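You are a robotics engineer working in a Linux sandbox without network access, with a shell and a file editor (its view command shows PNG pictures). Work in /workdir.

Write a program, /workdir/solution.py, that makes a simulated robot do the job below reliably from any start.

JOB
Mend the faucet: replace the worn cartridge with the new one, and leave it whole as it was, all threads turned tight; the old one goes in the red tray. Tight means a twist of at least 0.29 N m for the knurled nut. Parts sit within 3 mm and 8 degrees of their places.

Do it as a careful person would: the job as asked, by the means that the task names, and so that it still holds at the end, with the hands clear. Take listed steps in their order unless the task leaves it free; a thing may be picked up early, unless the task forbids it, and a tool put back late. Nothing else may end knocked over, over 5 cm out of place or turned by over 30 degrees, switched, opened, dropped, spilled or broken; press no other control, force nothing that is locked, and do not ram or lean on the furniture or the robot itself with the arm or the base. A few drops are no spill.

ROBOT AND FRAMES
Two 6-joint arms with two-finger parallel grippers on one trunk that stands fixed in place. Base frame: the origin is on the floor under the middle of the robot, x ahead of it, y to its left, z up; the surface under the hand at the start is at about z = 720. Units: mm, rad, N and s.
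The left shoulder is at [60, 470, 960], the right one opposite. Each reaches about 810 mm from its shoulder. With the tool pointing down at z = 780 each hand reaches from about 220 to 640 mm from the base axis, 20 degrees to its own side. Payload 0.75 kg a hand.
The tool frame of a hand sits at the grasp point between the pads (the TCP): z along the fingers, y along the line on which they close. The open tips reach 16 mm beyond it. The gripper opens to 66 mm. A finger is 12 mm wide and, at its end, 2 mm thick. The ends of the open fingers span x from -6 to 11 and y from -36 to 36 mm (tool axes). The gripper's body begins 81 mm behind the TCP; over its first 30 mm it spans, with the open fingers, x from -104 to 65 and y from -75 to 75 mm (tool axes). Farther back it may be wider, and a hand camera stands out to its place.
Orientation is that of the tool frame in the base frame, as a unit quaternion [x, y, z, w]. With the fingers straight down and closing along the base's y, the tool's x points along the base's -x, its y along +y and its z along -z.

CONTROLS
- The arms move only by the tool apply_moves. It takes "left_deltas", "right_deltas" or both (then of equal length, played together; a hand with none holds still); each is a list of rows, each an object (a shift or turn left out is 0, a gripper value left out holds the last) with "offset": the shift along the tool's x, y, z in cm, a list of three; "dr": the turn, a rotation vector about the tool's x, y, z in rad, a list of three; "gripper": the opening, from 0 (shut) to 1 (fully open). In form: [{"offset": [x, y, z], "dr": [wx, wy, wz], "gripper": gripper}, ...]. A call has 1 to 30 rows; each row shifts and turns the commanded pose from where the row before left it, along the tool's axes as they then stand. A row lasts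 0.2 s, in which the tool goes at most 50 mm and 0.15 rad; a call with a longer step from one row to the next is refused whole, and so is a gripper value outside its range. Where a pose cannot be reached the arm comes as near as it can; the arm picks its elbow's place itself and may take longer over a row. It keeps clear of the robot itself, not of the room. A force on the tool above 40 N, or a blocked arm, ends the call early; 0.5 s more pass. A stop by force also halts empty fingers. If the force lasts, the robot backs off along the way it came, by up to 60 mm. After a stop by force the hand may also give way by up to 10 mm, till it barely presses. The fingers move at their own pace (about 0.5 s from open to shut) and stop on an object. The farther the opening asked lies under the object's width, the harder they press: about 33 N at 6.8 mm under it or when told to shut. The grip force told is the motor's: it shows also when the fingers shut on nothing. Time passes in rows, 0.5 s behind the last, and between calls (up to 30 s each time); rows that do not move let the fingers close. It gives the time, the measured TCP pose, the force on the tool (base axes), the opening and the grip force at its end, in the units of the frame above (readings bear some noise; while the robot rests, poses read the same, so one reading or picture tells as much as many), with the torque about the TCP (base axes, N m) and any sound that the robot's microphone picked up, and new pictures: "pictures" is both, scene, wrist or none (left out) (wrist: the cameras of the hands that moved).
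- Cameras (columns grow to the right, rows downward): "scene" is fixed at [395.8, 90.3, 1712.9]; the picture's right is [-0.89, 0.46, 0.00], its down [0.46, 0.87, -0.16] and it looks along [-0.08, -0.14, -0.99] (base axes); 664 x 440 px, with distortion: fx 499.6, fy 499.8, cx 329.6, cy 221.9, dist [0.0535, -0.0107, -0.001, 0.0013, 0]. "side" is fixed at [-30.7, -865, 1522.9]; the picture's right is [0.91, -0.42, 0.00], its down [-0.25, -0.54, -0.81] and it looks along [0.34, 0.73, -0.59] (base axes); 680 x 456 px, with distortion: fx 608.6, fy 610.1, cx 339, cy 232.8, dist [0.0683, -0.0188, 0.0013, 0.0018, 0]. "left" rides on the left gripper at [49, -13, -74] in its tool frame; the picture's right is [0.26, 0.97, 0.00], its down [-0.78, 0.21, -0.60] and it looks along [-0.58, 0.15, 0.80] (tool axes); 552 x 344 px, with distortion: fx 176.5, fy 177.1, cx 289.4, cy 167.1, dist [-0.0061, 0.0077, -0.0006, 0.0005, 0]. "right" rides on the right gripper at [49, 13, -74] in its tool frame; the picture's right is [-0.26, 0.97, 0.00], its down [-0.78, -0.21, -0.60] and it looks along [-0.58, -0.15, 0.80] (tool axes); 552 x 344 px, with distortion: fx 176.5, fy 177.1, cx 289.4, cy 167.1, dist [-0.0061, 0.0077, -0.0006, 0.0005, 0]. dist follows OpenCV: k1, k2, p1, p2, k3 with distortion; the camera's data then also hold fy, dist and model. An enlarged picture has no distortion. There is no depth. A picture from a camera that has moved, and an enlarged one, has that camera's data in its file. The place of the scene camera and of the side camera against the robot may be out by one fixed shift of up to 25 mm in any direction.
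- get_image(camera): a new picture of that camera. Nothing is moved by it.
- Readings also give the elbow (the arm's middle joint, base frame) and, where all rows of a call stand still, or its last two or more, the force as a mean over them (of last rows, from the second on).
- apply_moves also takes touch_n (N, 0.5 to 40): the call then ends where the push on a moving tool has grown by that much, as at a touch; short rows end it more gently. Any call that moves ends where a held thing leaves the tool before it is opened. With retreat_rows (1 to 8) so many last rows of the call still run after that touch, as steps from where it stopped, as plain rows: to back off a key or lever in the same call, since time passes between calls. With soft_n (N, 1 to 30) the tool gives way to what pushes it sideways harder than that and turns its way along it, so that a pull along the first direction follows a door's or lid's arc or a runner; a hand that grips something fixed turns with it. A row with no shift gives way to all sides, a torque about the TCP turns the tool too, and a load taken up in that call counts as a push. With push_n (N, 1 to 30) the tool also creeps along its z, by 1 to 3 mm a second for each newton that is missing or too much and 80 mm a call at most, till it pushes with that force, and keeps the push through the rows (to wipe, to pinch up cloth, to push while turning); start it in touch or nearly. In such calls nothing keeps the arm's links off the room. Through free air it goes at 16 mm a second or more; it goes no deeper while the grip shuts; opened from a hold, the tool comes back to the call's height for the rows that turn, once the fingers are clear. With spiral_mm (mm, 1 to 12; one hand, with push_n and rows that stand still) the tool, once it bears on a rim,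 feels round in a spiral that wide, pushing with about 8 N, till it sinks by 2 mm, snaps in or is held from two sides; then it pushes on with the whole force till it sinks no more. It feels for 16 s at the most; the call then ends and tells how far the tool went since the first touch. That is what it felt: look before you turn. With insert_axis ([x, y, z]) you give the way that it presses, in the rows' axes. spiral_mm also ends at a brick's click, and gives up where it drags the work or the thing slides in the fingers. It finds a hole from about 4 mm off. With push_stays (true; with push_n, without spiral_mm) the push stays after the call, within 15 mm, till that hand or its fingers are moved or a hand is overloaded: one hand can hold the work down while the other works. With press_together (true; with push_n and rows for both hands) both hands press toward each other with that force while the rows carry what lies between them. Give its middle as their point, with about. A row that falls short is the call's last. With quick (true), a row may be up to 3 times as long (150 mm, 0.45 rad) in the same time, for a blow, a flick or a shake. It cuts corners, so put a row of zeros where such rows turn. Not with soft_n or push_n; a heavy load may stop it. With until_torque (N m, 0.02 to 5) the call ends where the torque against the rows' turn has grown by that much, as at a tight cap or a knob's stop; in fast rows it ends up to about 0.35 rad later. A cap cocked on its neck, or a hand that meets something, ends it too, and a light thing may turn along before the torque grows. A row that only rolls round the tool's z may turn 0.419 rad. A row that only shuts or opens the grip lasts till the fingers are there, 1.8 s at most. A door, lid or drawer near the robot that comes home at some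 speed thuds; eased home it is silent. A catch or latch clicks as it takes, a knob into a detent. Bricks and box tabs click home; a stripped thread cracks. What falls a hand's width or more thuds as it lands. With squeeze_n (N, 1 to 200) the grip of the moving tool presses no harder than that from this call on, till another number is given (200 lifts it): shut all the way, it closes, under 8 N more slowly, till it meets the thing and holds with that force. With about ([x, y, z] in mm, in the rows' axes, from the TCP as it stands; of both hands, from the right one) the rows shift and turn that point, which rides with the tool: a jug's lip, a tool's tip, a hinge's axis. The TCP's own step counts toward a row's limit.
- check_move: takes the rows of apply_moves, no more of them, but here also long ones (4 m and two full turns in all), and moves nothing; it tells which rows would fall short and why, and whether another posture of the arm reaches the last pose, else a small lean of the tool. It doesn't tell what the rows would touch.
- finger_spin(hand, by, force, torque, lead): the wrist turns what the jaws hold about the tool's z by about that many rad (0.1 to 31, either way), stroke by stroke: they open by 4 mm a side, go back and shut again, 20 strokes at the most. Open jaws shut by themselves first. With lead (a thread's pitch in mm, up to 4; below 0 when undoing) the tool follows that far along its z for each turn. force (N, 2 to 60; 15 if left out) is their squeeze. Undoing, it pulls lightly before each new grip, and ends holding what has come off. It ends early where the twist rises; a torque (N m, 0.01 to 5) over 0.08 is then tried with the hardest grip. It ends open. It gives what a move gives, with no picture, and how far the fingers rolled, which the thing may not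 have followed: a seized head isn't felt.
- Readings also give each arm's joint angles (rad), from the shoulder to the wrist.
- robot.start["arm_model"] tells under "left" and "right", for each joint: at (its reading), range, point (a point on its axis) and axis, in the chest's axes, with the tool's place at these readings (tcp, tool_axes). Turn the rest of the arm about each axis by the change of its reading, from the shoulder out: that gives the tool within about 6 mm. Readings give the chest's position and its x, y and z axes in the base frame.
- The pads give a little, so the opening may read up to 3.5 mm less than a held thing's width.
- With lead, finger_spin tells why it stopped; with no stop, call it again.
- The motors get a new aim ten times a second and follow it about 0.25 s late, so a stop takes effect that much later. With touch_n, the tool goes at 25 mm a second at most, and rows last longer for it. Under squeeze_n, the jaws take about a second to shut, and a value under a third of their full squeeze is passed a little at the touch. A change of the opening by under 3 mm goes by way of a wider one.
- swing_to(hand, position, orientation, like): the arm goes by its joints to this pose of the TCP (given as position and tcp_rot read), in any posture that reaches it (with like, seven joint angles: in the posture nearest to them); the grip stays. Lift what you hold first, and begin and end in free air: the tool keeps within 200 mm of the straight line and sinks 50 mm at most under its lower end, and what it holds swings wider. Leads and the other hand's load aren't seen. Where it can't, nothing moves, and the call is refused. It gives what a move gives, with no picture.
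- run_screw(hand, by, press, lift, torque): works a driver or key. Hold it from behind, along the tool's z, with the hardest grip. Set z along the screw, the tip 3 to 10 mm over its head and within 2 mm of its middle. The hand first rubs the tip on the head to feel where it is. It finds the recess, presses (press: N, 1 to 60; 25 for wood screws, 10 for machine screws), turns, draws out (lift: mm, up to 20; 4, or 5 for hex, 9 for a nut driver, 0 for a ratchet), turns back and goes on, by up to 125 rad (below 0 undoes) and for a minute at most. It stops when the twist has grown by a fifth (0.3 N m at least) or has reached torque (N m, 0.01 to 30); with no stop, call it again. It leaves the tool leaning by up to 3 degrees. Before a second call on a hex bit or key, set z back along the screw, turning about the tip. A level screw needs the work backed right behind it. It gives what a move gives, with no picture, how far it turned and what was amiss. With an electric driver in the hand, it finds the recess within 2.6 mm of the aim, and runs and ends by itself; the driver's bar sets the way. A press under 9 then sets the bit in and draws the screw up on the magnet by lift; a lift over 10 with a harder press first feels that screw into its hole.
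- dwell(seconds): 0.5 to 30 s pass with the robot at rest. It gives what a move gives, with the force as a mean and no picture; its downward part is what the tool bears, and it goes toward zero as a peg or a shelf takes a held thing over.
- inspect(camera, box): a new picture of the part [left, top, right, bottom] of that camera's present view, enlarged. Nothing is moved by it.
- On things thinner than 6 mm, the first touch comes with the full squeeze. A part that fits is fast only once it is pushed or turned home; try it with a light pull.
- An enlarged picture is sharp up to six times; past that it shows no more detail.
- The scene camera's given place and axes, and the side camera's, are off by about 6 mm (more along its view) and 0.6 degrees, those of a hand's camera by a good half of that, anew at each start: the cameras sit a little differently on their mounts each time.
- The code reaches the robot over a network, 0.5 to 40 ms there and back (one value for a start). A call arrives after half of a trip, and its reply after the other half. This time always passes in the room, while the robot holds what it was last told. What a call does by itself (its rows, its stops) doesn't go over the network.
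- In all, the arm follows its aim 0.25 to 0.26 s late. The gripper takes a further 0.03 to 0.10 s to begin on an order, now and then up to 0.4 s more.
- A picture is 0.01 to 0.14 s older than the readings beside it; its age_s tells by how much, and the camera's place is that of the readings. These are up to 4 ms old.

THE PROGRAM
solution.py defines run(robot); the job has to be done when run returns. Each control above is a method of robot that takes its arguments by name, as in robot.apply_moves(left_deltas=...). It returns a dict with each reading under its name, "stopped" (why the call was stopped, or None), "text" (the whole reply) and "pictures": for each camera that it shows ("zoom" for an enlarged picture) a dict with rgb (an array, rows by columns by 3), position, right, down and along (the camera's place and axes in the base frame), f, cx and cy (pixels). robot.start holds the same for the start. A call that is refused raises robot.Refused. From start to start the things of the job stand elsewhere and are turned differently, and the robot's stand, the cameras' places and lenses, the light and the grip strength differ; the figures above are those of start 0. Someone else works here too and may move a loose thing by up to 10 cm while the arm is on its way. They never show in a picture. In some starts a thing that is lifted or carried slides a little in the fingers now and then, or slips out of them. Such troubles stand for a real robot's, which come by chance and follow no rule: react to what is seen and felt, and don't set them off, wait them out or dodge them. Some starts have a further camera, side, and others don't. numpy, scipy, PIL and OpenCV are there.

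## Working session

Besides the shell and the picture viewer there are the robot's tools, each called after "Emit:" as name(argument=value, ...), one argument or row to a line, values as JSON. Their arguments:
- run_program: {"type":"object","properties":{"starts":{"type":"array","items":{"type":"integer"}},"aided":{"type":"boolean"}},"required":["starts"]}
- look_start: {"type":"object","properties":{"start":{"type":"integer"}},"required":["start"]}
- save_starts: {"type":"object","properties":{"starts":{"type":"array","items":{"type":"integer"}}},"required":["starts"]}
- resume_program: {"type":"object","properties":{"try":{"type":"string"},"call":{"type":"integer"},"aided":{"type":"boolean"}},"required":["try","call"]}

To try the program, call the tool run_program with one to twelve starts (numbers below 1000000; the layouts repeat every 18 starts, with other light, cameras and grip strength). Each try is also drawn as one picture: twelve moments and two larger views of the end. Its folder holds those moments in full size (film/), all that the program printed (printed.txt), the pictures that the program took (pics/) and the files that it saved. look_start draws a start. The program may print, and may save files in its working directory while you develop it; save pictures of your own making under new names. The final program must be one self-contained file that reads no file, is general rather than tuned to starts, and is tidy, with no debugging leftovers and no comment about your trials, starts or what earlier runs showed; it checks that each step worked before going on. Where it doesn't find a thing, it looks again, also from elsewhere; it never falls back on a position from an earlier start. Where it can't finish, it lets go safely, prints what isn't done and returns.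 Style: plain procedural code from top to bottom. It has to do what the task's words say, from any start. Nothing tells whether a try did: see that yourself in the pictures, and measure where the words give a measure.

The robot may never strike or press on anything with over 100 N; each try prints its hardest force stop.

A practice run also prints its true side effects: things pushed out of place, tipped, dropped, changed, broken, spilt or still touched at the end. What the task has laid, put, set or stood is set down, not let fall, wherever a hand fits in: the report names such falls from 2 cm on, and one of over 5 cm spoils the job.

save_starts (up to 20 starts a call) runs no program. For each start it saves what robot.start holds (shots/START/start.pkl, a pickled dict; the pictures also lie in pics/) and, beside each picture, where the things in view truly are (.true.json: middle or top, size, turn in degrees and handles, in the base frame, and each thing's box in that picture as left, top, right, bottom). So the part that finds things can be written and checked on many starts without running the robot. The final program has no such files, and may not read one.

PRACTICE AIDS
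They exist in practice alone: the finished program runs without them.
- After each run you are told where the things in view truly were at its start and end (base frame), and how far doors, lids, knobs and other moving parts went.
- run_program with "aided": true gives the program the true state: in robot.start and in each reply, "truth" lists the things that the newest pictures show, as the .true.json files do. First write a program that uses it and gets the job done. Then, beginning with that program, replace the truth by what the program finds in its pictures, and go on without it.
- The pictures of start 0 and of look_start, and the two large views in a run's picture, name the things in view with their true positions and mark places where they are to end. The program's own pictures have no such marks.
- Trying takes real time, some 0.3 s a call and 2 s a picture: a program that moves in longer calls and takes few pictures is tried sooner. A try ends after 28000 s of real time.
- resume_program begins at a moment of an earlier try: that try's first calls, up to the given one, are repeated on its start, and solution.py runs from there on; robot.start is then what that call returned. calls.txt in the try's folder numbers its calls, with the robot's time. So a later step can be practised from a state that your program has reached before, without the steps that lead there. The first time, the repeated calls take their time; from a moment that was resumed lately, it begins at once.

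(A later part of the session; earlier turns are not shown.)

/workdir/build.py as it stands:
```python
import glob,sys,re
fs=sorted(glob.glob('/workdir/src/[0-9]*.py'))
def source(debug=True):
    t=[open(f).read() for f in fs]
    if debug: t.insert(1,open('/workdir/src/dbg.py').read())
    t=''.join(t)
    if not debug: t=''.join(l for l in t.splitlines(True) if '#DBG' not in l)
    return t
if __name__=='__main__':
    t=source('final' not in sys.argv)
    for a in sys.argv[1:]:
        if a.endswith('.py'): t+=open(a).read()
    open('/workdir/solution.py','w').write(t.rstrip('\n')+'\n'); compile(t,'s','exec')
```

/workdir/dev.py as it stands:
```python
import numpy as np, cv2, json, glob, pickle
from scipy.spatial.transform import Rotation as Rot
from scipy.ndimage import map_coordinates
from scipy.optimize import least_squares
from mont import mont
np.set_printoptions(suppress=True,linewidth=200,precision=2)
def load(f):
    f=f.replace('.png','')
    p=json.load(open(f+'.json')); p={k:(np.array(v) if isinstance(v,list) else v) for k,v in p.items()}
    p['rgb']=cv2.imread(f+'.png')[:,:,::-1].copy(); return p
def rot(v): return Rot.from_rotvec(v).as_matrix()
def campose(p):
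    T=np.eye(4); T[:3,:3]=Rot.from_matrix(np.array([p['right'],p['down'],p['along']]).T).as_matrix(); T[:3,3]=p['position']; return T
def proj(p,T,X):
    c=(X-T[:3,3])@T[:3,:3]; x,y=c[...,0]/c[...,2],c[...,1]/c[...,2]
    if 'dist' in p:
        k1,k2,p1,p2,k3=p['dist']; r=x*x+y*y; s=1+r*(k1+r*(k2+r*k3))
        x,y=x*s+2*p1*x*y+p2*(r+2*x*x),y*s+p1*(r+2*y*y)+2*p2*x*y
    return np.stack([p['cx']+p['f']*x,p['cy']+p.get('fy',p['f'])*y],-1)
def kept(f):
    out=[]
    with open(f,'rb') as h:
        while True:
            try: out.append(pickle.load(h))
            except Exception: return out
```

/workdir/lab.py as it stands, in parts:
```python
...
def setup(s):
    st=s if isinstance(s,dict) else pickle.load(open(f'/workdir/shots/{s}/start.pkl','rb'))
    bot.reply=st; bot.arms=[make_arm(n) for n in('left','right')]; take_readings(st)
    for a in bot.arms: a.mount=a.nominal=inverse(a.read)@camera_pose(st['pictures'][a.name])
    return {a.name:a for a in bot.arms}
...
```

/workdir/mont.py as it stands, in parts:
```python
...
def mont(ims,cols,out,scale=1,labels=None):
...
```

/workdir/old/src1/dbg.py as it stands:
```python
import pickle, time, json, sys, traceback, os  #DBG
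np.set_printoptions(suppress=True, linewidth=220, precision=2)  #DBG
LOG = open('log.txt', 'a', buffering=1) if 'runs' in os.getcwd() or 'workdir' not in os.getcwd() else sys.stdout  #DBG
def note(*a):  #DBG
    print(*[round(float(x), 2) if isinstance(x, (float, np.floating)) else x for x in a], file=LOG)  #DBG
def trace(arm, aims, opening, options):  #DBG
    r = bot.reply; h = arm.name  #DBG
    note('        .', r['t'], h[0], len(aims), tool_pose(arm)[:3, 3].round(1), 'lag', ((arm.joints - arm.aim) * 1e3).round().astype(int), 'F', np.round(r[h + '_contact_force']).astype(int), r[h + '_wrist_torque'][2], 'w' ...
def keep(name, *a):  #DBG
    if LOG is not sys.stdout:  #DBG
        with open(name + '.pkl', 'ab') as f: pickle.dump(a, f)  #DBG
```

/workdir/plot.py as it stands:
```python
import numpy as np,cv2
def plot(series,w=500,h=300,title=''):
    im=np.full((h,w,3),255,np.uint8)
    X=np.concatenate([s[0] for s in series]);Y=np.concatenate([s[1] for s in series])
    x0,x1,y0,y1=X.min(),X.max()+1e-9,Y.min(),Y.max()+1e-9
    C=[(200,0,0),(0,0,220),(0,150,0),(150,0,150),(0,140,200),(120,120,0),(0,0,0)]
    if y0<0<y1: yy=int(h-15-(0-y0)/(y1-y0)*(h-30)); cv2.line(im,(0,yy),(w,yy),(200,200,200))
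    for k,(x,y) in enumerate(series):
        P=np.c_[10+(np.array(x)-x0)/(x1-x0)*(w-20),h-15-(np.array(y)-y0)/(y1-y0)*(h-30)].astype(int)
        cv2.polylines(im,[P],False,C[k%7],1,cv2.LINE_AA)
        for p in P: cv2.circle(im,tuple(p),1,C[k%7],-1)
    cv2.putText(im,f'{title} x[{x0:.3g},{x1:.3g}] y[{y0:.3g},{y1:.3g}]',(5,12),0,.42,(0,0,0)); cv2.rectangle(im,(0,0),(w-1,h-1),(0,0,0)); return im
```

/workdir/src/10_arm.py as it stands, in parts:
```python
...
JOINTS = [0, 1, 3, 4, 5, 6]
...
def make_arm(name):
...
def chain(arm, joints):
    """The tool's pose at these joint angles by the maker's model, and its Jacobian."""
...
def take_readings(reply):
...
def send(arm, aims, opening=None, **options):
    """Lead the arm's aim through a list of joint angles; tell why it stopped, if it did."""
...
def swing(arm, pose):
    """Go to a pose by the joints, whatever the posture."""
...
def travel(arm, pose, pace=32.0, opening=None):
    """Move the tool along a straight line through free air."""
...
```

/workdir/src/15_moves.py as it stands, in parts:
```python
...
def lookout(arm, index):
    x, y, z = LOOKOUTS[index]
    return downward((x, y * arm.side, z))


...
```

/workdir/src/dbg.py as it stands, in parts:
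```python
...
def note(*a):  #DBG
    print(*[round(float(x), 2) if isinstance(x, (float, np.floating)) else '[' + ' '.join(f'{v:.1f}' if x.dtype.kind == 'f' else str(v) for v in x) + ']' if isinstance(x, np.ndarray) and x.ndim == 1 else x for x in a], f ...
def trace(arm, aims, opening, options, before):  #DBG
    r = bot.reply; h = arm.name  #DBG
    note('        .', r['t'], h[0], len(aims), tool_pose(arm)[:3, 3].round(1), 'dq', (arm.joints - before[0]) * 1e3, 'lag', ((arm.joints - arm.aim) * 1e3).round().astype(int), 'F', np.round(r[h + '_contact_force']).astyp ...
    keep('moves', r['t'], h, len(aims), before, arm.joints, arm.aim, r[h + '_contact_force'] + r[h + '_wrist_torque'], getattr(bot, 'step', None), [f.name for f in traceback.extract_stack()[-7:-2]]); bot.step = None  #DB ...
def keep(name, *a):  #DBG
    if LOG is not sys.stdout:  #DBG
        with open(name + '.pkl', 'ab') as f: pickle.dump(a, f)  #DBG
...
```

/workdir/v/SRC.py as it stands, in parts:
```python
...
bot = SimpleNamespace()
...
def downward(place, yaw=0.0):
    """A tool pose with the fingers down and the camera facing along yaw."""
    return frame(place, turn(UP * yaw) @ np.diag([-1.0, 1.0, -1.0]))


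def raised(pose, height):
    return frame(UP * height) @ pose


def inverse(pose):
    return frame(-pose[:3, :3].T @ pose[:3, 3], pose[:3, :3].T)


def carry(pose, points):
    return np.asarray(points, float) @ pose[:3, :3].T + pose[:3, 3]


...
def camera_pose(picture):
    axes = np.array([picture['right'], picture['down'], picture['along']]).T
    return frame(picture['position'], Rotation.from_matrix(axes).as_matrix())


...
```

```bash
cd /workdir && grep -a -A1 "nudge\|settled\|UNSET\|crept" runs/017_start4/log.txt | sed 's/ w .*//' | tr -s ' ' | awk '/^ \./{sub(/^.*dq/," dq"); printf "%s",$0;next}{printf "\n%s",$0}' | sed -n 1,66p
```

```text
 nudge [-0.6 -3.5 -1.9 -0.5 0.1 -0.3] rise -1.54 step [0.0 2.7 0.0 -2.8 12.1 4.2] strain 0.0 dq [0.0 1.7 3.2 -2.2 6.3 3.0] lag [1 1 5 3 -8 -3] F [2 5 5] 0.01
 nudge [-0.2 -1.4 -0.0 0.1 0.0 -0.1] rise -0.0 step [0.0 0.0 0.0 -1.3 5.2 2.0] strain 0.0 dq [-1.1 1.1 6.4 -0.6 2.5 -1.0] lag [0 3 8 3 -5 -5] F [2 6 4] 0.0
 nudge [-0.1 0.8 2.4 0.7 -0.2 -0.1] rise 1.95 step [0.0 -3.6 0.0 1.5 -1.4 1.6] strain 0.0 dq [-0.0 -2.1 3.6 0.7 3.1 5.9] lag [0 41 6 -3 7 2] F [2 7 -4] -0.03
 nudge [0.5 2.0 2.4 0.9 -0.3 0.2] rise 1.89 step [0.0 -3.5 0.0 1.1 -6.4 -2.9] strain 0.0 dq [-0.3 0.8 -2.4 1.5 -6.9 -7.6] lag [-1 44 0 -2 2 -3] F [3 8 -4] -0.06
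 nudge [-0.1 0.2 2.1 0.4 -0.2 -0.2] rise 1.67 step [0.0 -3.1 0.0 0.6 0.5 2.5] strain 0.0 dq [-0.4 -1.7 -1.4 0.7 0.4 5.0] lag [-1 41 10 -2 -3 1] F [7 16 -2] 0.03
 settled [-0.3 -0.1 0.8 0.3 -0.2 0.1] 5
 nudge [-0.1 -0.3 0.8 0.3 -0.2 0.1] rise 0.0 step [0.0 0.0 0.0 0.0 1.3 -1.6] strain 0.0 dq [0.2 -3.9 0.4 -0.6 -0.9 1.9] lag [-1 36 10 -3 -5 5] F [9 23 -1] -0.01
 nudge [-0.2 -0.6 -1.3 0.1 -0.0 0.2] rise -1.01 step [0.0 1.8 0.0 -0.1 1.9 -2.8] strain 0.0 dq [0.9 0.7 0.9 -2.3 2.1 -7.7] lag [0 1 11 -4 -2 -3] F [0 0 2] -0.07
 settled [0.1 -0.0 -0.6 0.3 -0.0 -0.3] 2
 nudge [0.9 0.3 -2.6 0.3 -0.0 -0.3] rise -2.09 step [0.0 3.8 -0.0 -2.6 -3.6 4.3] strain 0.0 dq [-0.1 -1.0 2.4 -0.0 -8.6 0.1] lag [0 -3 13 5 -3 -6] F [-2 -5 4] -0.01
 nudge [0.4 -0.7 -2.5 -0.1 0.2 -0.3] rise -1.97 step [0.0 3.6 0.0 -2.3 0.9 4.1] strain 0.0 dq [-0.4 9.2 -2.9 1.1 9.8 1.1] lag [0 8 -1 5 6 -5] F [-9 -22 -2] 0.05
 nudge [1.1 0.9 1.7 0.8 -0.2 -0.2] rise 1.39 step [0.0 -2.6 -0.0 -2.4 -3.9 2.9] strain 0.0 dq [0.1 0.5 -1.0 -4.4 -6.1 5.1] lag [0 43 10 0 0 0] F [3 7 -4] 0.03
 nudge [-0.2 -0.1 1.7 0.5 0.1 0.1] rise 1.38 step [0.0 -2.5 0.0 0.7 1.3 -0.9] strain 0.0 dq [-0.4 -3.6 0.6 0.6 0.3 0.6] lag [0 39 11 -2 -4 3] F [9 22 -2] 0.0
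 nudge [-0.3 -0.1 -0.1 0.3 0.2 0.1] rise -0.0 step [0.0 -0.0 -0.0 1.1 0.6 -1.7] strain 0.0 dq [-0.0 -0.3 -1.1 0.0 1.4 -0.1] lag [0 40 9 -3 -2 4] F [11 26 0] -0.04
 nudge [-0.3 -0.1 -0.6 0.3 0.2 0.1] rise -0.0 step [0.0 -0.0 -0.0 1.1 0.7 -1.7] strain 0.0 dq [0.8 -0.5 -0.0 1.7 6.6 0.4] lag [0 39 9 -1 3 4] F [-2 -5 -7] 0.04
 nudge [0.9 0.8 -0.9 0.6 -0.1 0.1] rise -0.0 step [0.0 -0.0 0.0 -1.8 -4.1 -1.2] strain 0.0 dq [-0.3 -2.9 2.9 -3.0 -7.9 -5.4] lag [0 36 12 1 -1 -2] F [1 1 -6] 0.0
 nudge [-0.2 0.1 -1.6 0.3 0.3 -0.2] rise -1.28 step [0.0 2.3 0.0 1.0 -0.9 2.5] strain 0.0 dq [-0.5 8.0 -5.9 6.7 0.6 1.6] lag [-1 8 -4 4 4 -3] F [-10 -25 -4] 0.07
 nudge [0.5 -0.9 1.1 0.3 -0.2 -0.0] rise 0.86 step [0.0 -1.6 0.0 -2.9 3.2 0.8] strain 0.0 dq [0.3 -2.5 5.2 -3.3 -0.4 0.7] lag [0 39 16 2 -6 -2] F [1 5 -6] 0.0
 nudge [0.4 0.1 1.2 0.5 -0.0 -0.0] rise 0.97 step [0.0 -1.8 0.0 -1.1 -0.4 0.6] strain 0.0 dq [-0.0 -1.7 -0.5 -3.8 0.1 4.8] lag [0 40 1 -1 -2 2] F [9 18 -2] 0.0
 nudge [-0.4 0.2 0.1 0.4 0.2 0.2] rise 0.0 step [0.0 -0.0 -0.0 1.9 -0.3 -3.0] strain 0.0 dq [-0.8 -0.6 -3.5 7.7 1.1 -7.8] lag [-1 39 -1 4 -1 -3] F [2 5 -6] -0.01
 nudge [0.3 -0.8 -1.3 0.1 -0.1 -0.1] rise -1.0 step [0.0 1.8 0.0 -2.3 1.6 2.0] strain 0.0 dq [1.1 -1.9 3.0 -6.1 0.7 5.1] lag [0 -2 14 -2 -3 1] F [-3 -5 1] 0.06
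 UNSETTLED [0.3 -0.8 -1.3 0.1 -0.1 -0.1]
 nudge [-1.7 0.5 -3.4 0.3 0.2 0.0] rise -2.72 step [0.0 4.9 -0.0 6.7 -1.1 -1.5] strain 0.0 dq [-0.0 41.1 -4.7 2.9 0.2 0.5] lag [0 38 -3 -6 4 4] F [-2 -4 3] 0.01
 nudge [-0.5 2.0 17.7 2.2 -0.8 0.1] rise 14.2 step [0.0 -35.2 17.1 4.6 -12.8 -2.0] strain 0.0 dq [-0.8 -27.1 19.5 7.6 -9.8 -6.1] lag [-1 48 4 1 6 -2] F [11 29 0] -0.03
 nudge [0.8 2.4 8.7 1.1 -0.8 -0.1] rise 6.93 step [0.0 -12.7 -0.0 0.7 -4.4 1.8] strain 0.0 dq [0.2 -15.5 5.8 1.2 -10.1 7.3] lag [-1 37 8 -1 -3 3] F [12 29 2] 0.03
 nudge [0.5 0.7 1.9 0.1 -0.4 0.3] rise 1.53 step [0.0 -2.8 0.0 -0.6 -2.0 -3.4] strain 0.0 dq [0.2 -2.8 3.8 -2.3 -4.4 -3.9] lag [0 40 6 0 0 1] F [9 20 -2] -0.05
 nudge [0.1 0.7 1.5 -0.1 -0.3 0.0] rise 1.2 step [0.0 -2.2 0.0 0.7 -1.7 -0.3] strain 0.0 dq [0.1 -1.7 -5.4 -0.5 2.6 -1.7] lag [0 40 -3 -3 7 1] F [11 28 0] -0.05
 nudge [-0.3 -0.1 -1.0 -0.3 -0.1 -0.1] rise -0.0 step [0.0 -0.0 -0.0 1.0 0.9 1.1] strain 0.0 dq [0.4 -1.7 2.5 -1.1 -2.4 0.6] lag [0 38 13 -4 -6 -2] F [9 22 -1] 0.01
 nudge [-0.3 -0.1 -1.2 -0.4 -0.0 -0.1] rise -0.98 step [0.0 1.8 -0.0 1.0 0.3 1.0] strain 0.0 dq [-0.4 -0.4 8.7 6.7 -5.5 0.7] lag [0 0 11 4 -3 -2] F [5 12 4] -0.01
 nudge [1.0 0.4 1.1 -0.3 -0.4 0.0] rise 0.91 step [0.0 -1.7 0.0 -3.1 -2.3 0.1] strain 0.0 dq [-0.1 -2.2 3.6 -6.1 0.3 -0.9] lag [0 39 6 -1 5 -3] F [8 18 -2] -0.02
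 nudge [0.2 1.6 1.0 -0.1 -0.2 -0.1] rise 0.0 step [0.0 0.0 -0.0 1.7 -5.8 0.7] strain 0.0 dq [-1.0 -0.6 -1.8 6.7 -2.0 -0.2] lag [-1 39 0 3 6 -3] F [-2 -4 -6] 0.02
 nudge [0.5 0.5 0.1 -0.5 -0.4 0.0] rise 0.0 step [0.0 0.0 0.0 -1.2 -2.5 -0.2] strain 0.0 dq [0.1 -1.4 -0.5 -1.1 0.2 0.2] lag [-1 38 10 2 5 -2] F [-4 -8 -6] -0.04
 nudge [0.3 0.4 -0.8 -0.6 -0.3 0.0] rise -0.0 step [0.0 0.0 0.0 -0.7 -1.8 -0.2] strain 0.0 dq [0.9 1.1 -2.6 -6.1 -4.0 0.1] lag [0 39 8 -3 0 -1] F [2 7 -4] 0.01
 nudge [-0.8 -0.6 -1.0 -0.7 0.1 -0.1] rise -0.0 step [0.0 -0.0 0.0 2.1 3.2 0.7] strain 0.0 dq [-0.6 0.4 -2.5 3.9 4.3 -1.3] lag [-1 39 8 0 -1 -4] F [4 10 -4] 0.01
 UNSETTLED [-0.8 -0.6 -1.0 -0.7 0.1 -0.1]
 nudge [-0.3 -0.5 -9.5 -0.7 -0.1 -0.1] rise -1.5 step [0.0 2.7 0.0 0.5 1.3 0.9] strain 0.0 dq [0.1 3.8 -2.3 0.6 3.0 7.2] lag [0 3 9 -2 -1 4] F [-7 -16 -1] 0.01
 nudge [-0.1 -0.3 -8.1 -0.5 -0.3 0.3] rise -1.5 step [0.0 2.7 -0.0 -0.3 0.2 -4.4] strain 0.0 dq [-0.2 3.6 2.9 1.6 -0.5 -7.5] lag [-1 3 12 0 -2 1] F [-9 -20 -2] -0.01
 nudge [0.4 0.4 -5.2 -0.2 -0.5 -0.1] rise -1.5 step [0.0 2.7 0.0 -1.0 -2.9 1.0] strain 0.0 dq [0.6 1.9 -0.7 -1.1 -2.7 5.3] lag [0 1 11 2 3 2] F [-3 -9 2] 0.01
 nudge [0.4 -0.2 -4.4 -0.3 -0.4 0.2] rise -1.5 step [0.0 2.7 0.0 -1.5 -0.8 -2.3] strain -0.18 dq [-0.1 4.9 -0.2 -2.2 -0.9 0.3] lag [0 3 11 1 3 5] F [-8 -17 0] -0.02
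 nudge [-0.0 0.1 -1.8 -0.0 -0.4 0.2] rise -1.5 step [0.0 2.7 -0.0 0.3 -1.3 -2.6] strain 0.0 dq [-0.3 4.9 -1.6 0.6 1.1 -0.4] lag [0 4 9 2 5 7] F [-6 -13 1] 0.0
 crept [-0.0 0.3 0.4 0.2 -0.5 0.2] strain 0.0
 nudge [-0.0 0.3 -26.6 0.2 -0.5 0.2] rise -3.0 step [0.0 5.5 -0.0 0.6 -3.1 -2.7] strain 0.0 dq [0.1 2.5 0.6 4.9 -6.5 -7.6] lag [0 -1 10 2 2 2] F [-2 -4 4] -0.05
 nudge [0.5 -1.0 -25.0 -0.1 -0.7 -0.2] rise -3.0 step [0.0 5.5 0.0 -3.3 0.5 3.2] strain -0.6 dq [0.2 5.4 1.3 -5.0 -3.3 5.5] lag [0 -1 11 1 -6 0] F [-1 -3 3] 0.05
 nudge [-0.2 -0.6 -21.7 0.2 -0.5 0.1] rise -3.0 step [0.0 -4.4 18.3 0.0 -18.9 -0.8] strain -0.61 dq [-0.4 0.9 6.8 -0.1 -7.7 -0.1] lag [-1 45 -9 1 14 3] F [11 26 0] 0.0
 nudge [-0.3 -0.3 -19.2 0.2 -0.5 0.1] rise -3.0 step [0.0 -3.4 16.4 0.8 -18.1 -1.2] strain 1.07 dq [0.2 -0.6 23.2 -0.1 -22.6 -0.6] lag [0 48 -3 -3 9 3] F [12 28 -1] 0.0
 nudge [0.2 1.0 -12.7 0.2 -0.5 0.0] rise -3.0 step [0.0 5.5 0.0 0.5 -6.3 -0.6] strain 1.66 dq [0.2 3.1 7.7 3.3 -13.0 0.0] lag [0 0 5 0 2 4] F [1 1 5] -0.01
 nudge [0.8 0.4 -8.7 0.0 -0.6 0.1] rise -3.0 step [0.0 5.5 -0.0 -2.3 -5.2 -0.4] strain -0.48 dq [-0.5 6.3 -0.5 -0.6 -3.0 1.4] lag [-1 1 4 4 5 6] F [-1 2 4] -0.07
 nudge [0.4 0.4 -5.4 0.2 -0.6 0.2] rise -3.0 step [0.0 5.5 0.0 -0.9 -4.8 -2.0] strain -0.3 dq [0.2 5.0 -1.9 -2.3 -6.5 -1.9] lag [0 0 3 2 3 6] F [3 4 6] -0.08
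 nudge [-0.4 -0.6 -3.2 0.1 -0.4 0.0] rise -3.0 step [0.0 5.5 0.0 0.3 0.0 -0.3] strain -0.39 dq [-0.3 9.7 2.6 -0.6 -2.3 0.1] lag [-1 4 5 1 1 6] F [-5 -11 2] -0.01
 crept [-0.2 0.6 2.9 0.6 -0.6 0.0] strain 0.0 dq [-0.4 0.8 -1.0 2.3 3.6 -0.9] lag [0 22 5 2 4 -1] F [0 2 -1] -0.02
 nudge [0.2 1.0 38.0 0.7 -0.8 0.0] rise 3.0 step [0.0 -5.5 0.0 0.6 -0.8 -0.5] strain 0.0 dq [-0.5 -3.2 4.1 2.8 -7.6 0.2] lag [-1 42 10 0 -3 3] F [9 21 -4] 0.0
 nudge [0.2 0.2 37.4 0.3 -0.8 0.1] rise 3.0 step [0.0 -5.5 0.0 -0.5 2.0 -1.3] strain 0.45 dq [0.1 -0.6 0.2 -0.5 3.2 0.2] lag [-1 47 10 2 -2 4] F [4 10 -6] 0.02
 nudge [0.4 0.8 37.1 0.5 -0.8 0.1] rise 3.0 step [0.0 -5.5 0.0 -0.4 -0.4 -1.3] strain 1.45 dq [0.1 0.0 -4.0 0.6 8.4 -0.2] lag [-1 53 6 3 7 5] F [-2 -3 -8] -0.01
 nudge [0.8 1.2 36.0 0.7 -0.9 0.1] rise 3.0 step [0.0 -5.5 0.0 -1.1 -2.6 -1.0] strain 2.58 dq [-0.3 -6.2 -1.3 -1.1 -1.4 -0.1] lag [-1 52 4 3 8 6] F [1 2 -7] -0.03
 nudge [0.0 0.2 32.2 0.3 -0.7 0.1] rise 3.0 step [0.0 -5.5 0.0 0.3 1.8 -1.1] strain 2.42 dq [0.1 -13.8 3.0 -0.5 -0.9 0.0] lag [-1 44 7 2 -5 7] F [10 27 -1] -0.03
 nudge [-0.3 -0.4 25.5 -0.3 -0.4 0.1] rise 3.0 step [0.0 -5.5 0.0 0.5 4.2 -1.0] strain 0.72 dq [0.2 -4.1 1.2 -0.5 5.7 0.1] lag [-1 45 9 1 -4 8] F [7 17 -4] -0.04
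 nudge [0.1 0.6 23.7 -0.2 -0.5 0.1] rise 3.0 step [0.0 -5.5 0.0 0.5 0.2 -0.9] strain 1.02 dq [-0.6 -5.7 1.1 1.1 6.2 -3.7] lag [-1 45 10 2 2 5] F [8 18 -3] -0.01
 nudge [0.4 1.6 20.9 -0.1 -0.5 -0.1] rise 3.0 step [0.0 -5.5 -0.0 0.8 -3.7 1.3] strain 0.99 dq [0.4 -2.3 -0.3 0.6 -0.1 4.7] lag [-1 48 9 -2 6 1] F [2 7 -5] 0.04
 nudge [0.6 1.2 19.5 -0.3 -0.5 0.1] rise 3.0 step [0.0 -5.5 0.0 -0.5 -2.7 -1.8] strain 1.64 dq [0.0 -5.3 -0.2 4.5 -2.3 1.9] lag [-1 48 9 3 7 6] F [5 12 -4] -0.01
 nudge [1.1 0.0 16.5 -0.8 -0.6 0.3] rise 3.0 step [0.0 4.7 -19.0 -3.9 21.0 -2.9] strain 1.66 dq [0.0 1.1 -3.6 -2.2 13.5 -2.6] lag [-1 -2 26 4 -10 6] F [-11 -25 -2] -0.04
 nudge [1.4 1.9 16.1 -0.2 -0.7 0.1] rise 3.0 step [0.0 3.5 -16.7 -2.3 11.6 -1.1] strain -0.73 dq [0.4 8.1 -24.3 -2.2 20.1 -2.6] lag [0 3 19 5 -1 4] F [-11 -25 -2] -0.04
 nudge [0.6 0.5 13.4 0.1 -0.7 -0.1] rise 3.0 step [0.0 -5.5 0.0 -1.5 -0.5 1.3] strain 0.0 dq [-0.3 0.8 -6.9 -4.9 2.3 5.9] lag [-1 46 12 1 5 3] F [-2 -6 -8] 0.04
 nudge [-0.8 -0.2 11.8 -0.0 -0.3 0.2] rise 3.0 step [0.0 -5.5 0.0 2.8 3.9 -3.4] strain 1.27 dq [-0.3 -1.6 -1.8 1.1 5.0 -0.7] lag [-1 50 10 -4 -1 5] F [3 6 -7] 0.02
 nudge [-0.7 0.2 10.4 0.1 -0.4 0.2] rise 3.0 step [0.0 -5.5 -0.0 2.6 2.3 -3.3] strain 2.06 dq [0.2 -6.9 2.5 6.8 7.2 0.7] lag [-1 49 13 1 2 9] F [-1 -3 -9] 0.0
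 nudge [1.2 1.1 7.4 0.1 -0.9 0.3] rise 3.0 step [0.0 -5.5 0.0 -2.7 -3.5 -3.6] strain 1.8 dq [1.1 -2.8 -5.0 -3.4 2.7 -4.7] lag [0 51 8 1 9 8] F [-1 -3 -8] -0.08
```

```bash
cd /workdir && grep -a -B3 -A2 "54.4 122.7" runs/017_start8/log.txt | cut -c1-420; grep -ah "{" runs/017*/log.txt | sed 's/^[^{]*//' | cut -c1-250| sort | uniq -c; cat > m1.py <<'E'
from lab import *
from plot import plot
ims=[]
for s in (4,2,16):
    d=f'runs/017_start{s}'; A=setup(kept(d+'/start.pkl')[0][0]); M=[m for m in kept(d+'/moves.pkl') if m[7] is not None]
    a=A[M[0][1]]
    T=np.array([chain(a,m[4])[1].T@(np.array(m[6])*[1e-3,1e-3,1e-3,1,1,1]) for m in M]); L=np.array([m[4]-m[5] for m in M])*1e3; D=np.array([m[4]-m[3][0] for m in M])*1e3
    if s==4:
        for i in range(5,30): print(T[i],L[i].round(),D[i].round())
    for j in (1,2,4):
        im=plot([(L[k:k+1,j],T[k:k+1,j]) for k in range(len(L))],500,260,f'{s} q{j+1} tau v lag'); ims.append(im)
mont(ims,3,'v/a.png')
E
python3 m1.py
```

```text
    see 15 faucet q 0.44 [394.4 -130.7 718.4 2.3 -2.4 -0.1] TRUE [395.0, -80.0, 770.0] -90.0 0 [720.0, 820.0]
        . 57.0 l 30 [368.4 -78.4 988.5] dq [-4.5 34.2 16.8 9.6 -60.9 2265.6] lag [-5 -12 -9 15 28 -822] F [-7 13 -1] -0.06 w 65.9 0.1    {'left hand out of reach, approached as far as the arm can': 'row 23 (row 23: joint 6 at its end (1 is at the shoulder); short by 2.0 mm and 0.052 rad)', "left joints allow a turn about the tool's z of": [6.109, 0.0]}
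        . 57.7 l 16 [368.9 -78.5 988.4] dq [0.0 -0.1 1.0 -2.1 -2.8 4.9] lag [-6 -43 -13 15 65 -2424] F [2 -3 5] -0.03 w 65.9 0.1    {'left hand out of reach, approached as far as the arm can': 'row 1 (row 1: joint 6 at its end (1 is at the shoulder); short by 2.0 mm and 0.105 rad)', "left joints allow a turn about the tool's z of": [6.109, 0.0]}
      travel [3.5 -8.7 -28.4 -29.8 54.4 122.7]
   plate 0.95 [406.2 -133.3 718.9 -2.0 -1.1 -0.1]
    see 16 faucet q 0.78 [406.1 -133.3 719.4 -2.6 -1.0 -0.1] TRUE [395.0, -80.0, 770.0] -90.0 0 [720.0, 820.0]
    184 {"left joints allow a turn about the tool's z of": [2.967, -2.967]}
     81 {"left joints allow a turn about the tool's z of": [3.142, -2.793]}
     88 {"left joints allow a turn about the tool's z of": [3.142, -2.967]}
     10 {"left joints allow a turn about the tool's z of": [3.316, -2.618]}
      1 {"left joints allow a turn about the tool's z of": [3.316, -2.793]}
     48 {"left joints allow a turn about the tool's z of": [3.491, -2.443]}
      9 {"left joints allow a turn about the tool's z of": [3.491, -2.618]}
      8 {"left joints allow a turn about the tool's z of": [3.665, -2.269]}
      9 {"left joints allow a turn about the tool's z of": [3.84, -2.094]}
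     10 {"left joints allow a turn about the tool's z of": [3.84, -2.269]}
      2 {"left joints allow a turn about the tool's z of": [4.014, -1.92]}
      2 {"left joints allow a turn about the tool's z of": [4.014, -2.094]}
      1 {"left joints allow a turn about the tool's z of": [5.061, -0.873]}
      1 {"left joints allow a turn about the tool's z of": [5.236, -0.873]}
      7 {"right joints allow a turn about the tool's z of": [0.873, -5.061]}
      3 {"right joints allow a turn about the tool's z of": [1.92, -4.014]}
      9 {"right joints allow a turn about the tool's z of": [2.094, -3.84]}
      1 {"right joints allow a turn about the tool's z of": [2.094, -4.014]}
      9 {"right joints allow a turn about the tool's z of": [2.269, -3.665]}
      7 {"right joints allow a turn about the tool's z of": [2.269, -3.84]}
     59 {"right joints allow a turn about the tool's z of": [2.443, -3.491]}
     10 {"right joints allow a turn about the tool's z of": [2.618, -3.316]}
      5 {"right joints allow a turn about the tool's z of": [2.618, -3.491]}
   1031 {"right joints allow a turn about the tool's z of": [2.967, -2.967]}
      2 {"right joints allow a turn about the tool's z of": [3.665, -2.269]}
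      7 {"right joints allow a turn about the tool's z of": [3.84, -2.094]}
      2 {"right joints allow a turn about the tool's z of": [3.84, -2.269]}
      2 {"right joints allow a turn about the tool's z of": [4.014, -1.92]}
      3 {"right joints allow a turn about the tool's z of": [4.014, -2.094]}
      7 {"right joints allow a turn about the tool's z of": [5.061, -0.873]}
      3 {'left hand out of reach, approached as far as the arm can': 'row 1 (row 1: joint 6 at its end (1 is at the shoulder); short by 1.0 mm and 0.105 rad)', "left joints allow a turn about the tool's z of": [6.109, 0.0]}
      6 {'left hand out of reach, approached as far as the arm can': 'row 1 (row 1: joint 6 at its end (1 is at the shoulder); short by 2.0 mm and 0.105 rad)', "left joints allow a turn about the tool's z of": [6.109, 0.0]}
      1 {'left hand out of reach, approached as far as the arm can': 'row 23 (row 23: joint 6 at its end (1 is at the shoulder); short by 17.0 mm and 0.087 rad)', "left joints allow a turn about the tool's z of": [6.109, 0.0]}
      1 {'left hand out of reach, approached as far as the arm can': 'row 23 (row 23: joint 6 at its end (1 is at the shoulder); short by 2.0 mm and 0.052 rad)', "left joints allow a turn about the tool's z of": [6.109, 0.0]}
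      1 {'left hand out of reach, approached as far as the arm can': 'row 23 (row 23: joint 6 at its end (1 is at the shoulder); short by 2.0 mm and 0.087 rad)', "left joints allow a turn about the tool's z of": [6.109, 0.0]}
      1 {'left hand out of reach, approached as far as the arm can': 'row 24 (row 24: joint 6 at its end (1 is at the shoulder); short by 1.0 mm and 0.105 rad)', "left joints allow a turn about the tool's z of": [6.109, 0.0]}
      5 {'left hand out of reach, approached as far as the arm can': 'row 24 (row 24: joint 6 at its end (1 is at the shoulder); short by 2.0 mm and 0.105 rad)', "left joints allow a turn about the tool's z of": [6.109, 0.0]}
      2 {'left hand out of reach, approached as far as the arm can': 'row 3 (row 3: joint 6 at its end (1 is at the shoulder); short by 4.0 mm and 0.07 rad)', "left joints allow a turn about the tool's z of": [6.109, 0.0]}
[ 0.41 -0.46 -5.17 -0.03 -4.68 -0.  ] [-1. 36. 10. -3. -5.  5.] [ 0. -4.  0. -1. -1.  2.]
[-0.36 -1.07 -0.63  0.01 -0.09  0.07] [ 0.  1. 11. -4. -2. -3.] [ 1.  1.  1. -2.  2. -8.]
[ 0.04 -1.24  0.64  0.03  1.47 -0.01] [ 0. -3. 13.  5. -3. -6.] [-0. -1.  2. -0. -9.  0.]
[ 0.12  2.44  6.    0.17  4.4  -0.04] [-0.  8. -1.  5.  6. -5.] [-0.  9. -3.  1. 10.  1.]
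[ 0.19  1.87 -0.58  0.17 -1.63 -0.03] [-0. 43. 10. -0.  0.  0.] [ 0.  1. -1. -4. -6.  5.]
[ 0.49 -0.42 -5.04  0.02 -4.62 -0.01] [-0. 39. 11. -2. -4.  3.] [-0. -4.  1.  1.  0.  1.]
[-0.13 -1.43 -6.29 -0.21 -5.23  0.02] [-0. 40.  9. -3. -2.  4.] [-0. -0. -1.  0.  1. -0.]
[-0.16  3.87  3.06 -0.07  0.74 -0.02] [ 0. 39.  9. -1.  3.  4.] [ 1. -0. -0.  2.  7.  0.]
[-0.28  3.18  1.59 -0.1  -0.04 -0.01] [-0. 36. 12.  1. -1. -2.] [-0. -3.  3. -3. -8. -5.]
[-0.51  3.65  7.34 -0.16  5.11 -0.05] [-1.  8. -4.  4.  4. -3.] [-1.  8. -6.  7.  1.  2.]
[ 0.47  2.39  0.16  0.2  -1.29  0.01] [-0. 39. 16.  2. -6. -2.] [ 0. -3.  5. -3. -0.  1.]
[-0.42  0.25 -3.85 -0.16 -3.75 -0.02] [-0. 40.  1. -1. -2.  2.] [-0. -2. -1. -4.  0.  5.]
[ 0.17  2.81  0.28  0.02 -1.39  0.02] [-1. 39. -1.  4. -1. -3.] [-1. -1. -3.  8.  1. -8.]
[ 0.49 -0.27  0.95  0.19  1.04 -0.06] [ 0. -2. 14. -2. -3.  1.] [ 1. -2.  3. -6.  1.  5.]
[ 0.12 -1.19  0.41 -0.07  1.13 -0.01] [ 0. 38. -3. -6.  4.  4.] [-0. 41. -5.  3.  0.  0.]
[ 0.71 -2.03 -7.34  0.08 -5.91  0.02] [-1. 48.  4.  1.  6. -2.] [ -1. -27.  19.   8. -10.  -6.]
[-0.05 -2.57 -7.71 -0.05 -5.94 -0.04] [-1. 37.  8. -1. -3.  3.] [  0. -15.   6.   1. -10.   7.]
[-0.17 -0.44 -4.75 -0.01 -4.43  0.05] [-0. 40.  6.  0.  0.  1.] [ 0. -3.  4. -2. -4. -4.]
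[ 0.49 -1.56 -6.85  0.06 -5.64  0.04] [-0. 40. -3. -3.  7.  1.] [ 0. -2. -5. -1.  3. -2.]
[ 0.25 -0.51 -5.06 -0.   -4.51 -0.02] [ 0. 38. 13. -4. -6. -2.] [ 0. -2.  2. -1. -2.  1.]
[ 0.1  -2.9  -4.04 -0.1  -2.19  0.  ] [-0. -0. 11.  4. -3. -2.] [-0. -0.  9.  7. -6.  1.]
[-0.21  0.4  -3.69 -0.06 -3.58  0.01] [-0. 39.  6. -1.  5. -3.] [-0. -2.  4. -6.  0. -1.]
[ 0.05  3.42  2.61 -0.05  0.56 -0.01] [-1. 39.  0.  3.  6. -3.] [-1. -1. -2.  7. -2. -0.]
[0.   4.17 4.13 0.14 1.83 0.04] [-1. 38. 10.  2.  5. -2.] [ 0. -1. -1. -1.  0.  0.]
[ 0.33  1.82 -0.33  0.19 -1.1  -0.02] [ 0. 39.  8. -3.  0. -1.] [ 1.  1. -3. -6. -4.  0.]
```

View /workdir/v/a.png

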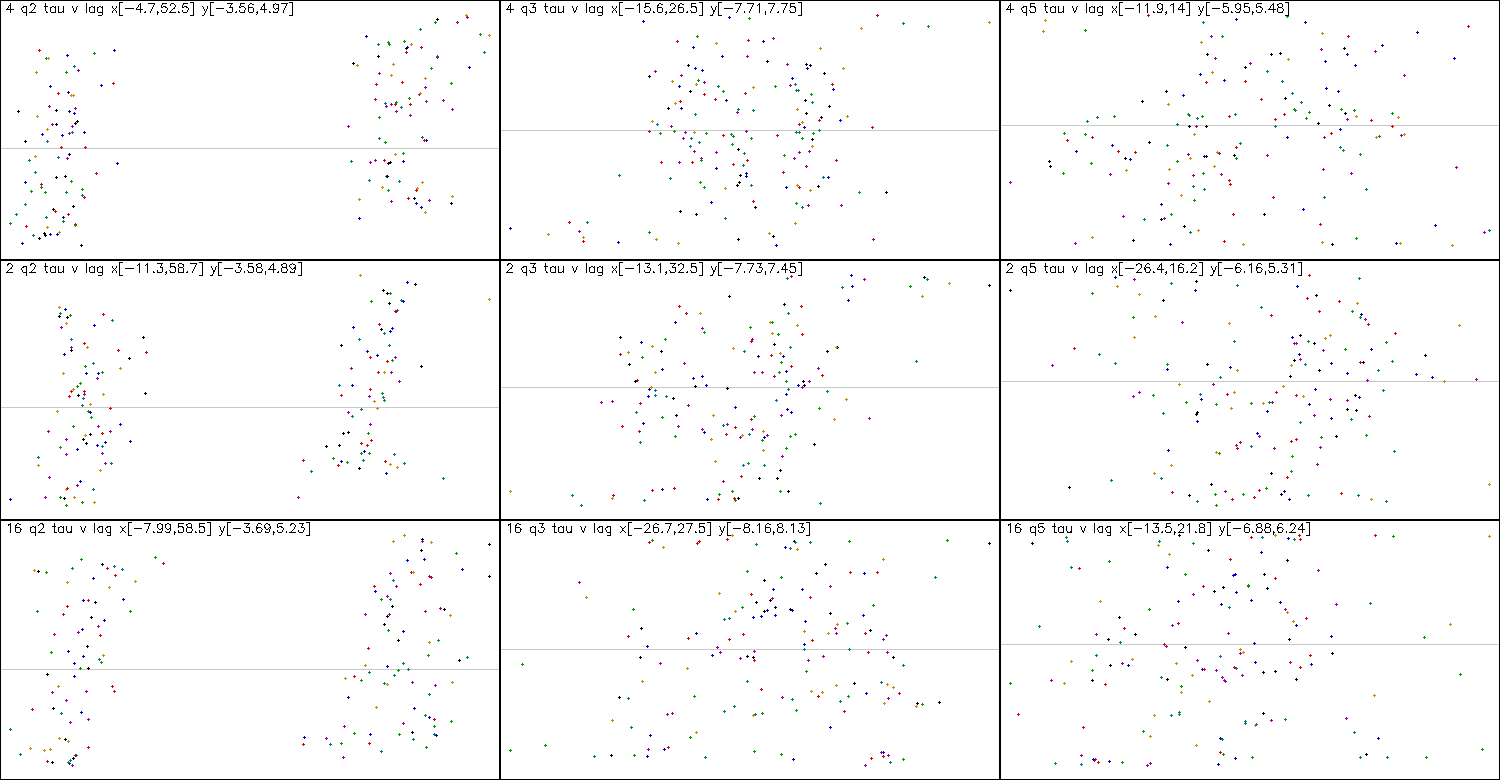

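```bash
cd /workdir && cat > exp3.py <<'E'
def raw(tag,a,pic=False):
    r=bot.reply; p=None
    if pic: p=bot.robot.inspect(camera=a.name,box=[200,0,380,112])['pictures']['zoom']
    keep('raw',tag,{k:v for k,v in r.items() if k not in('pictures','truth')},a.joints,a.aim,p)
def run(robot):
    try:
        keep('start',robot.start)
        bot.robot, bot.reply = robot, robot.start
        bot.arms = [make_arm('right'), make_arm('left')]; take_readings(robot.start)
        a,b=bot.arms; swing(b,lookout(b,0)); T=downward([430,-110,950],.77); swing(a,raised(T,50)); travel(a,T,10)
        for k in range(12): send(a,[a.aim]); raw('zero',a,True)
        for k in range(12): send(a,[a.aim]); raw('zero2',a)
        for k in range(6): take_readings(robot.dwell(seconds=.7)); raw('dwell',a,True)
        for j in (4,3,5,0):
            for k in range(32): send(a,[a.aim+np.eye(6)[j]*.001*(1 if k<16 else -1)]); raw('q%d'%(j+1),a,j==4)
        for k in range(20): send(a,[a.aim+np.eye(6)[1]*.002]); raw('q2',a)
    except Exception: note(traceback.format_exc()); print('EXC')
E
sed -i "s/if not k.startswith(('left_', 'right_', 'chest'))/if not k.startswith(('left_', 'right_', 'chest')) and 'allow a turn' not in k/" src/dbg.py; python3 build.py exp3.py
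```

```text
(no output)
```

Emit:
run_program(
  starts=[4,5],
  aided=true,
)

```text
start 4: the program ran to its end; ended at 142 s after 231 calls; force stops 0; side effects: none; picture: runs/018_start4/film.png
truly, at the start (base frame, mm): new cartridge middle [386.0, -237.0, 758.0], turned -1.0 degrees; faucet handle middle [445.0, -52.0, 862.0], turned -90.0 degrees; dome cover middle [445.0, -86.0, 826.0], turned -90.0 degrees; scrap top [315.0, 272.0, 724.0], turned -86.0 degrees; red tray middle [315.0, 272.0, 728.0], turned -86.0 degrees; spare faucet middle [445.0, -30.0, 770.0], turned -90.0 degrees
truly, at the end (base frame, mm): new cartridge middle [386.0, -237.0, 758.0], turned -1.0 degrees; faucet handle middle [445.0, -52.0, 862.0], turned -90.0 degrees; dome cover middle [445.0, -86.0, 826.0], turned -90.0 degrees; scrap top [315.0, 272.0, 724.0], turned -86.0 degrees; spare faucet middle [445.0, -30.0, 770.0], turned -90.0 degrees; faucet leaflet middle [651.0, 71.0, 853.0], turned -90.0 degrees; white tray middle [537.0, -348.0, 728.0], turned -113.0 degrees; red tray middle [315.0, 272.0, 728.0], turned -86.0 degrees; side rail middle [440.0, 561.0, 742.0], turned 0.0 degrees; side rail middle [440.0, 615.0, 742.0], turned 0.0 degrees

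start 5: the program ran to its end; ended at 138 s after 231 calls; force stops 0; side effects: none; picture: runs/018_start5/film.png
truly, at the start (base frame, mm): new cartridge middle [450.0, -216.0, 758.0], turned 179.0 degrees; faucet handle middle [445.0, -52.0, 862.0], turned -90.0 degrees; dome cover middle [445.0, -86.0, 826.0], turned -90.0 degrees; scrap top [399.0, 251.0, 724.0], turned -80.0 degrees; spare faucet middle [445.0, -30.0, 770.0], turned -90.0 degrees; red tray middle [399.0, 251.0, 728.0], turned -80.0 degrees
truly, at the end (base frame, mm): new cartridge middle [450.0, -216.0, 758.0], turned 179.0 degrees; faucet handle middle [445.0, -52.0, 862.0], turned -90.0 degrees; dome cover middle [445.0, -86.0, 826.0], turned -90.0 degrees; scrap top [399.0, 251.0, 724.0], turned -80.0 degrees; spare faucet middle [445.0, -30.0, 770.0], turned -90.0 degrees; faucet leaflet middle [645.0, 21.0, 853.0], turned -85.0 degrees; white tray middle [515.0, -357.0, 728.0], turned -56.0 degrees; red tray middle [399.0, 251.0, 728.0], turned -80.0 degrees; side rail middle [440.0, 561.0, 742.0], turned 0.0 degrees; side rail middle [440.0, 615.0, 742.0], turned 0.0 degrees
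```

```bash
cd /workdir && cat > m2.py <<'E'
from lab import *
from plot import plot
ims=[]
for s in (4,5):
    d=f'runs/018_start{s}'; A=setup(kept(d+'/start.pkl')[0][0]); M=kept(d+'/raw.pkl'); a=A['right']
    Q=np.array([np.array(m[1]['right_joint angles'])[JOINTS] for m in M]); J=np.array([m[2] for m in M]); C=np.array([m[3] for m in M])
    print('pose-joint',((J-Q)*1e3).std(0)); n=np.arange(len(M))
    for j in range(6): ims.append(plot([(n,(X[:,j]-X[0,j])*1e3) for X in (J,Q,C)],600,220,f'{s} q{j+1}'))
    if s==4:
      g0=None
      for m in M:
        if m[4] is not None:
            p=m[4]; g=p['rgb'].mean(-1).astype(np.float32); T=camera_pose(p); X=np.array([430,-110,760.]); c=carry(inverse(T),X); u=p['f']*c[:2]/c[2]
            T2=chain(a,m[2])[0]@a.mount; c=carry(inverse(T2),X); u2=p['f']*c[:2]/c[2]
            T3=chain(a,np.array(m[1]['right_joint angles'])[JOINTS])[0]@a.mount; c=carry(inverse(T3),X); u3=p['f']*c[:2]/c[2]
            if g0 is None: g0,u0,u20,u30=g,u,u2,u3
            sh=cv2.findTransformECC(g0[:200],g[:200],np.eye(2,3,dtype=np.float32),cv2.MOTION_TRANSLATION)[1][:,2]
            print(m[0],sh,u-u0,u2-u20,u3-u30,m[1]['right_position'])
mont(ims,3,'v/a.png')
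E
python3 m2.py | head -40
```

```text
pose-joint [0.57 0.97 1.45 0.67 1.36 0.94]
zero [-0. -0.] [0. 0.] [0. 0.] [0. 0.] [431.2, -108.9, 949.9]
zero [0.25 0.79] [0.19 0.98] [-0.02  1.4 ] [0.24 1.12] [431.1, -109.0, 949.6]
zero [0.54 1.61] [-0.3   1.47] [0.06 1.86] [0.24 1.12] [431.0, -109.1, 949.3]
zero [0.66 2.14] [-0.01  2.12] [0.45 2.11] [0.46 2.53] [431.0, -109.3, 949.3]
zero [0.83 2.71] [0.07 2.63] [0.54 2.58] [0.94 4.76] [430.9, -109.4, 949.0]
zero [1.05 3.3 ] [0.94 3.06] [0.53 2.66] [0.94 4.76] [430.9, -109.4, 948.8]
zero [1.19 3.79] [1.04 3.5 ] [0.31 3.27] [0.94 4.76] [430.7, -109.4, 948.4]
zero [1.46 4.49] [1.28 4.17] [1.24 4.52] [0.94 4.76] [430.7, -109.5, 948.2]
zero [1.59 4.93] [1.19 5.37] [1.44 4.77] [1.41 6.99] [430.7, -109.6, 947.9]
zero [1.86 5.54] [1.45 5.93] [1.41 5.41] [1.19 6.07] [430.5, -109.7, 947.7]
zero [1.96 5.95] [1.41 6.58] [1.31 6.42] [1.19 6.07] [430.5, -109.7, 947.5]
zero [2.21 6.49] [1.53 6.6 ] [1.5  6.67] [1.3  6.78] [430.5, -109.8, 947.2]
dwell [3.37 9.66] [2.69 9.89] [3.61 9.4 ] [ 3.37 11.22] [430.5, -110.5, 945.3]
dwell [3.48 9.95] [ 2.74 10.17] [3.3  9.67] [ 3.37 11.22] [430.4, -110.4, 944.9]
dwell [ 3.52 10.08] [ 2.92 10.19] [3.31 9.76] [ 3.37 11.22] [430.4, -110.4, 944.7]
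dwell [ 3.6  10.31] [ 3.12 10.59] [ 3.39 10.83] [ 3.37 11.22] [430.4, -110.5, 944.6]
dwell [ 3.64 10.42] [ 3.13 10.88] [ 3.39 10.92] [2.93 9.37] [430.4, -110.5, 944.4]
dwell [ 3.68 10.56] [ 3.13 11.09] [ 3.09 11.06] [ 3.16 10.8 ] [430.3, -110.4, 944.3]
q5 [ 3.69 10.74] [ 3.13 11.23] [ 3.2  10.89] [ 3.16 10.8 ] [430.4, -110.4, 944.2]
q5 [1.86 6.94] [ 3.18 11.42] [ 3.09 11.15] [ 3.64 13.04] [430.3, -110.4, 944.1]
q5 [ 3.43 10.95] [ 3.19 11.65] [ 3.28 11.37] [ 3.64 13.04] [430.3, -110.5, 943.9]
q5 [ 3.55 10.51] [ 3.05 11.53] [ 3.09 11.33] [ 3.67 13.44] [430.3, -110.4, 943.7]
q5 [1.92 6.95] [ 3.31 12.07] [ 3.28 11.55] [ 3.67 13.44] [430.3, -110.5, 943.5]
q5 [ 3.39 11.19] [ 3.27 12.71] [ 3.37 11.97] [ 4.14 15.69] [430.2, -110.6, 943.3]
q5 [ 4.17 12.23] [ 3.75 13.08] [ 3.66 13.3 ] [ 4.14 15.69] [430.2, -110.8, 942.9]
q5 [ 2.95 12.05] [ 4.18 16.2 ] [ 4.93 16.53] [ 4.67 18.56] [429.8, -111.3, 941.3]
q5 [ 4.55 15.57] [ 4.34 16.89] [ 5.01 16.96] [ 5.15 20.81] [429.7, -111.4, 941.1]
q5 [ 4.16 22.35] [ 6.72 27.63] [ 6.95 27.63] [ 7.25 29.4 ] [428.1, -112.8, 941.1]
q5 [ 4.77 24.81] [ 6.77 27.1 ] [ 6.95 27.54] [ 7.25 29.4 ] [428.1, -112.8, 941.3]
q5 [ 4.19 22.25] [ 6.62 26.5 ] [ 6.87 27.16] [ 6.79 27.19] [428.2, -112.7, 941.4]
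q5 [ 4.15 22.23] [ 6.58 26.37] [ 6.98 26.9 ] [ 6.79 27.19] [428.3, -112.7, 941.5]
q5 [ 9.39 29.74] [ 6.76 26.62] [ 6.98 26.95] [ 7.25 29.4 ] [428.3, -112.7, 941.4]
q5 [ 6.56 27.97] [ 6.71 27.05] [ 7.06 27.32] [ 7.25 29.4 ] [428.2, -112.8, 941.3]
q5 [ 7.83 29.23] [ 6.72 27.27] [ 7.06 27.37] [ 7.25 29.4 ] [428.2, -112.8, 941.2]
q5 [ 9.65 30.76] [ 6.73 27.42] [ 6.95 27.63] [ 7.25 29.4 ] [428.1, -112.8, 941.1]
q5 [ 9.67 31.01] [ 6.95 27.74] [ 7.15 27.8 ] [ 7.25 29.4 ] [428.1, -112.9, 941.0]
q5 [ 3.99 22.63] [ 6.85 28.06] [ 7.15 27.84] [ 7.29 29.83] [428.1, -112.9, 940.9]
q5 [ 9.75 31.31] [ 6.96 27.92] [ 7.15 27.89] [ 6.82 27.61] [428.1, -112.9, 940.8]
q5 [ 5.13 26.98] [ 6.72 27.63] [ 6.95 27.72] [ 7.25 29.4 ] [428.1, -112.8, 940.9]
```

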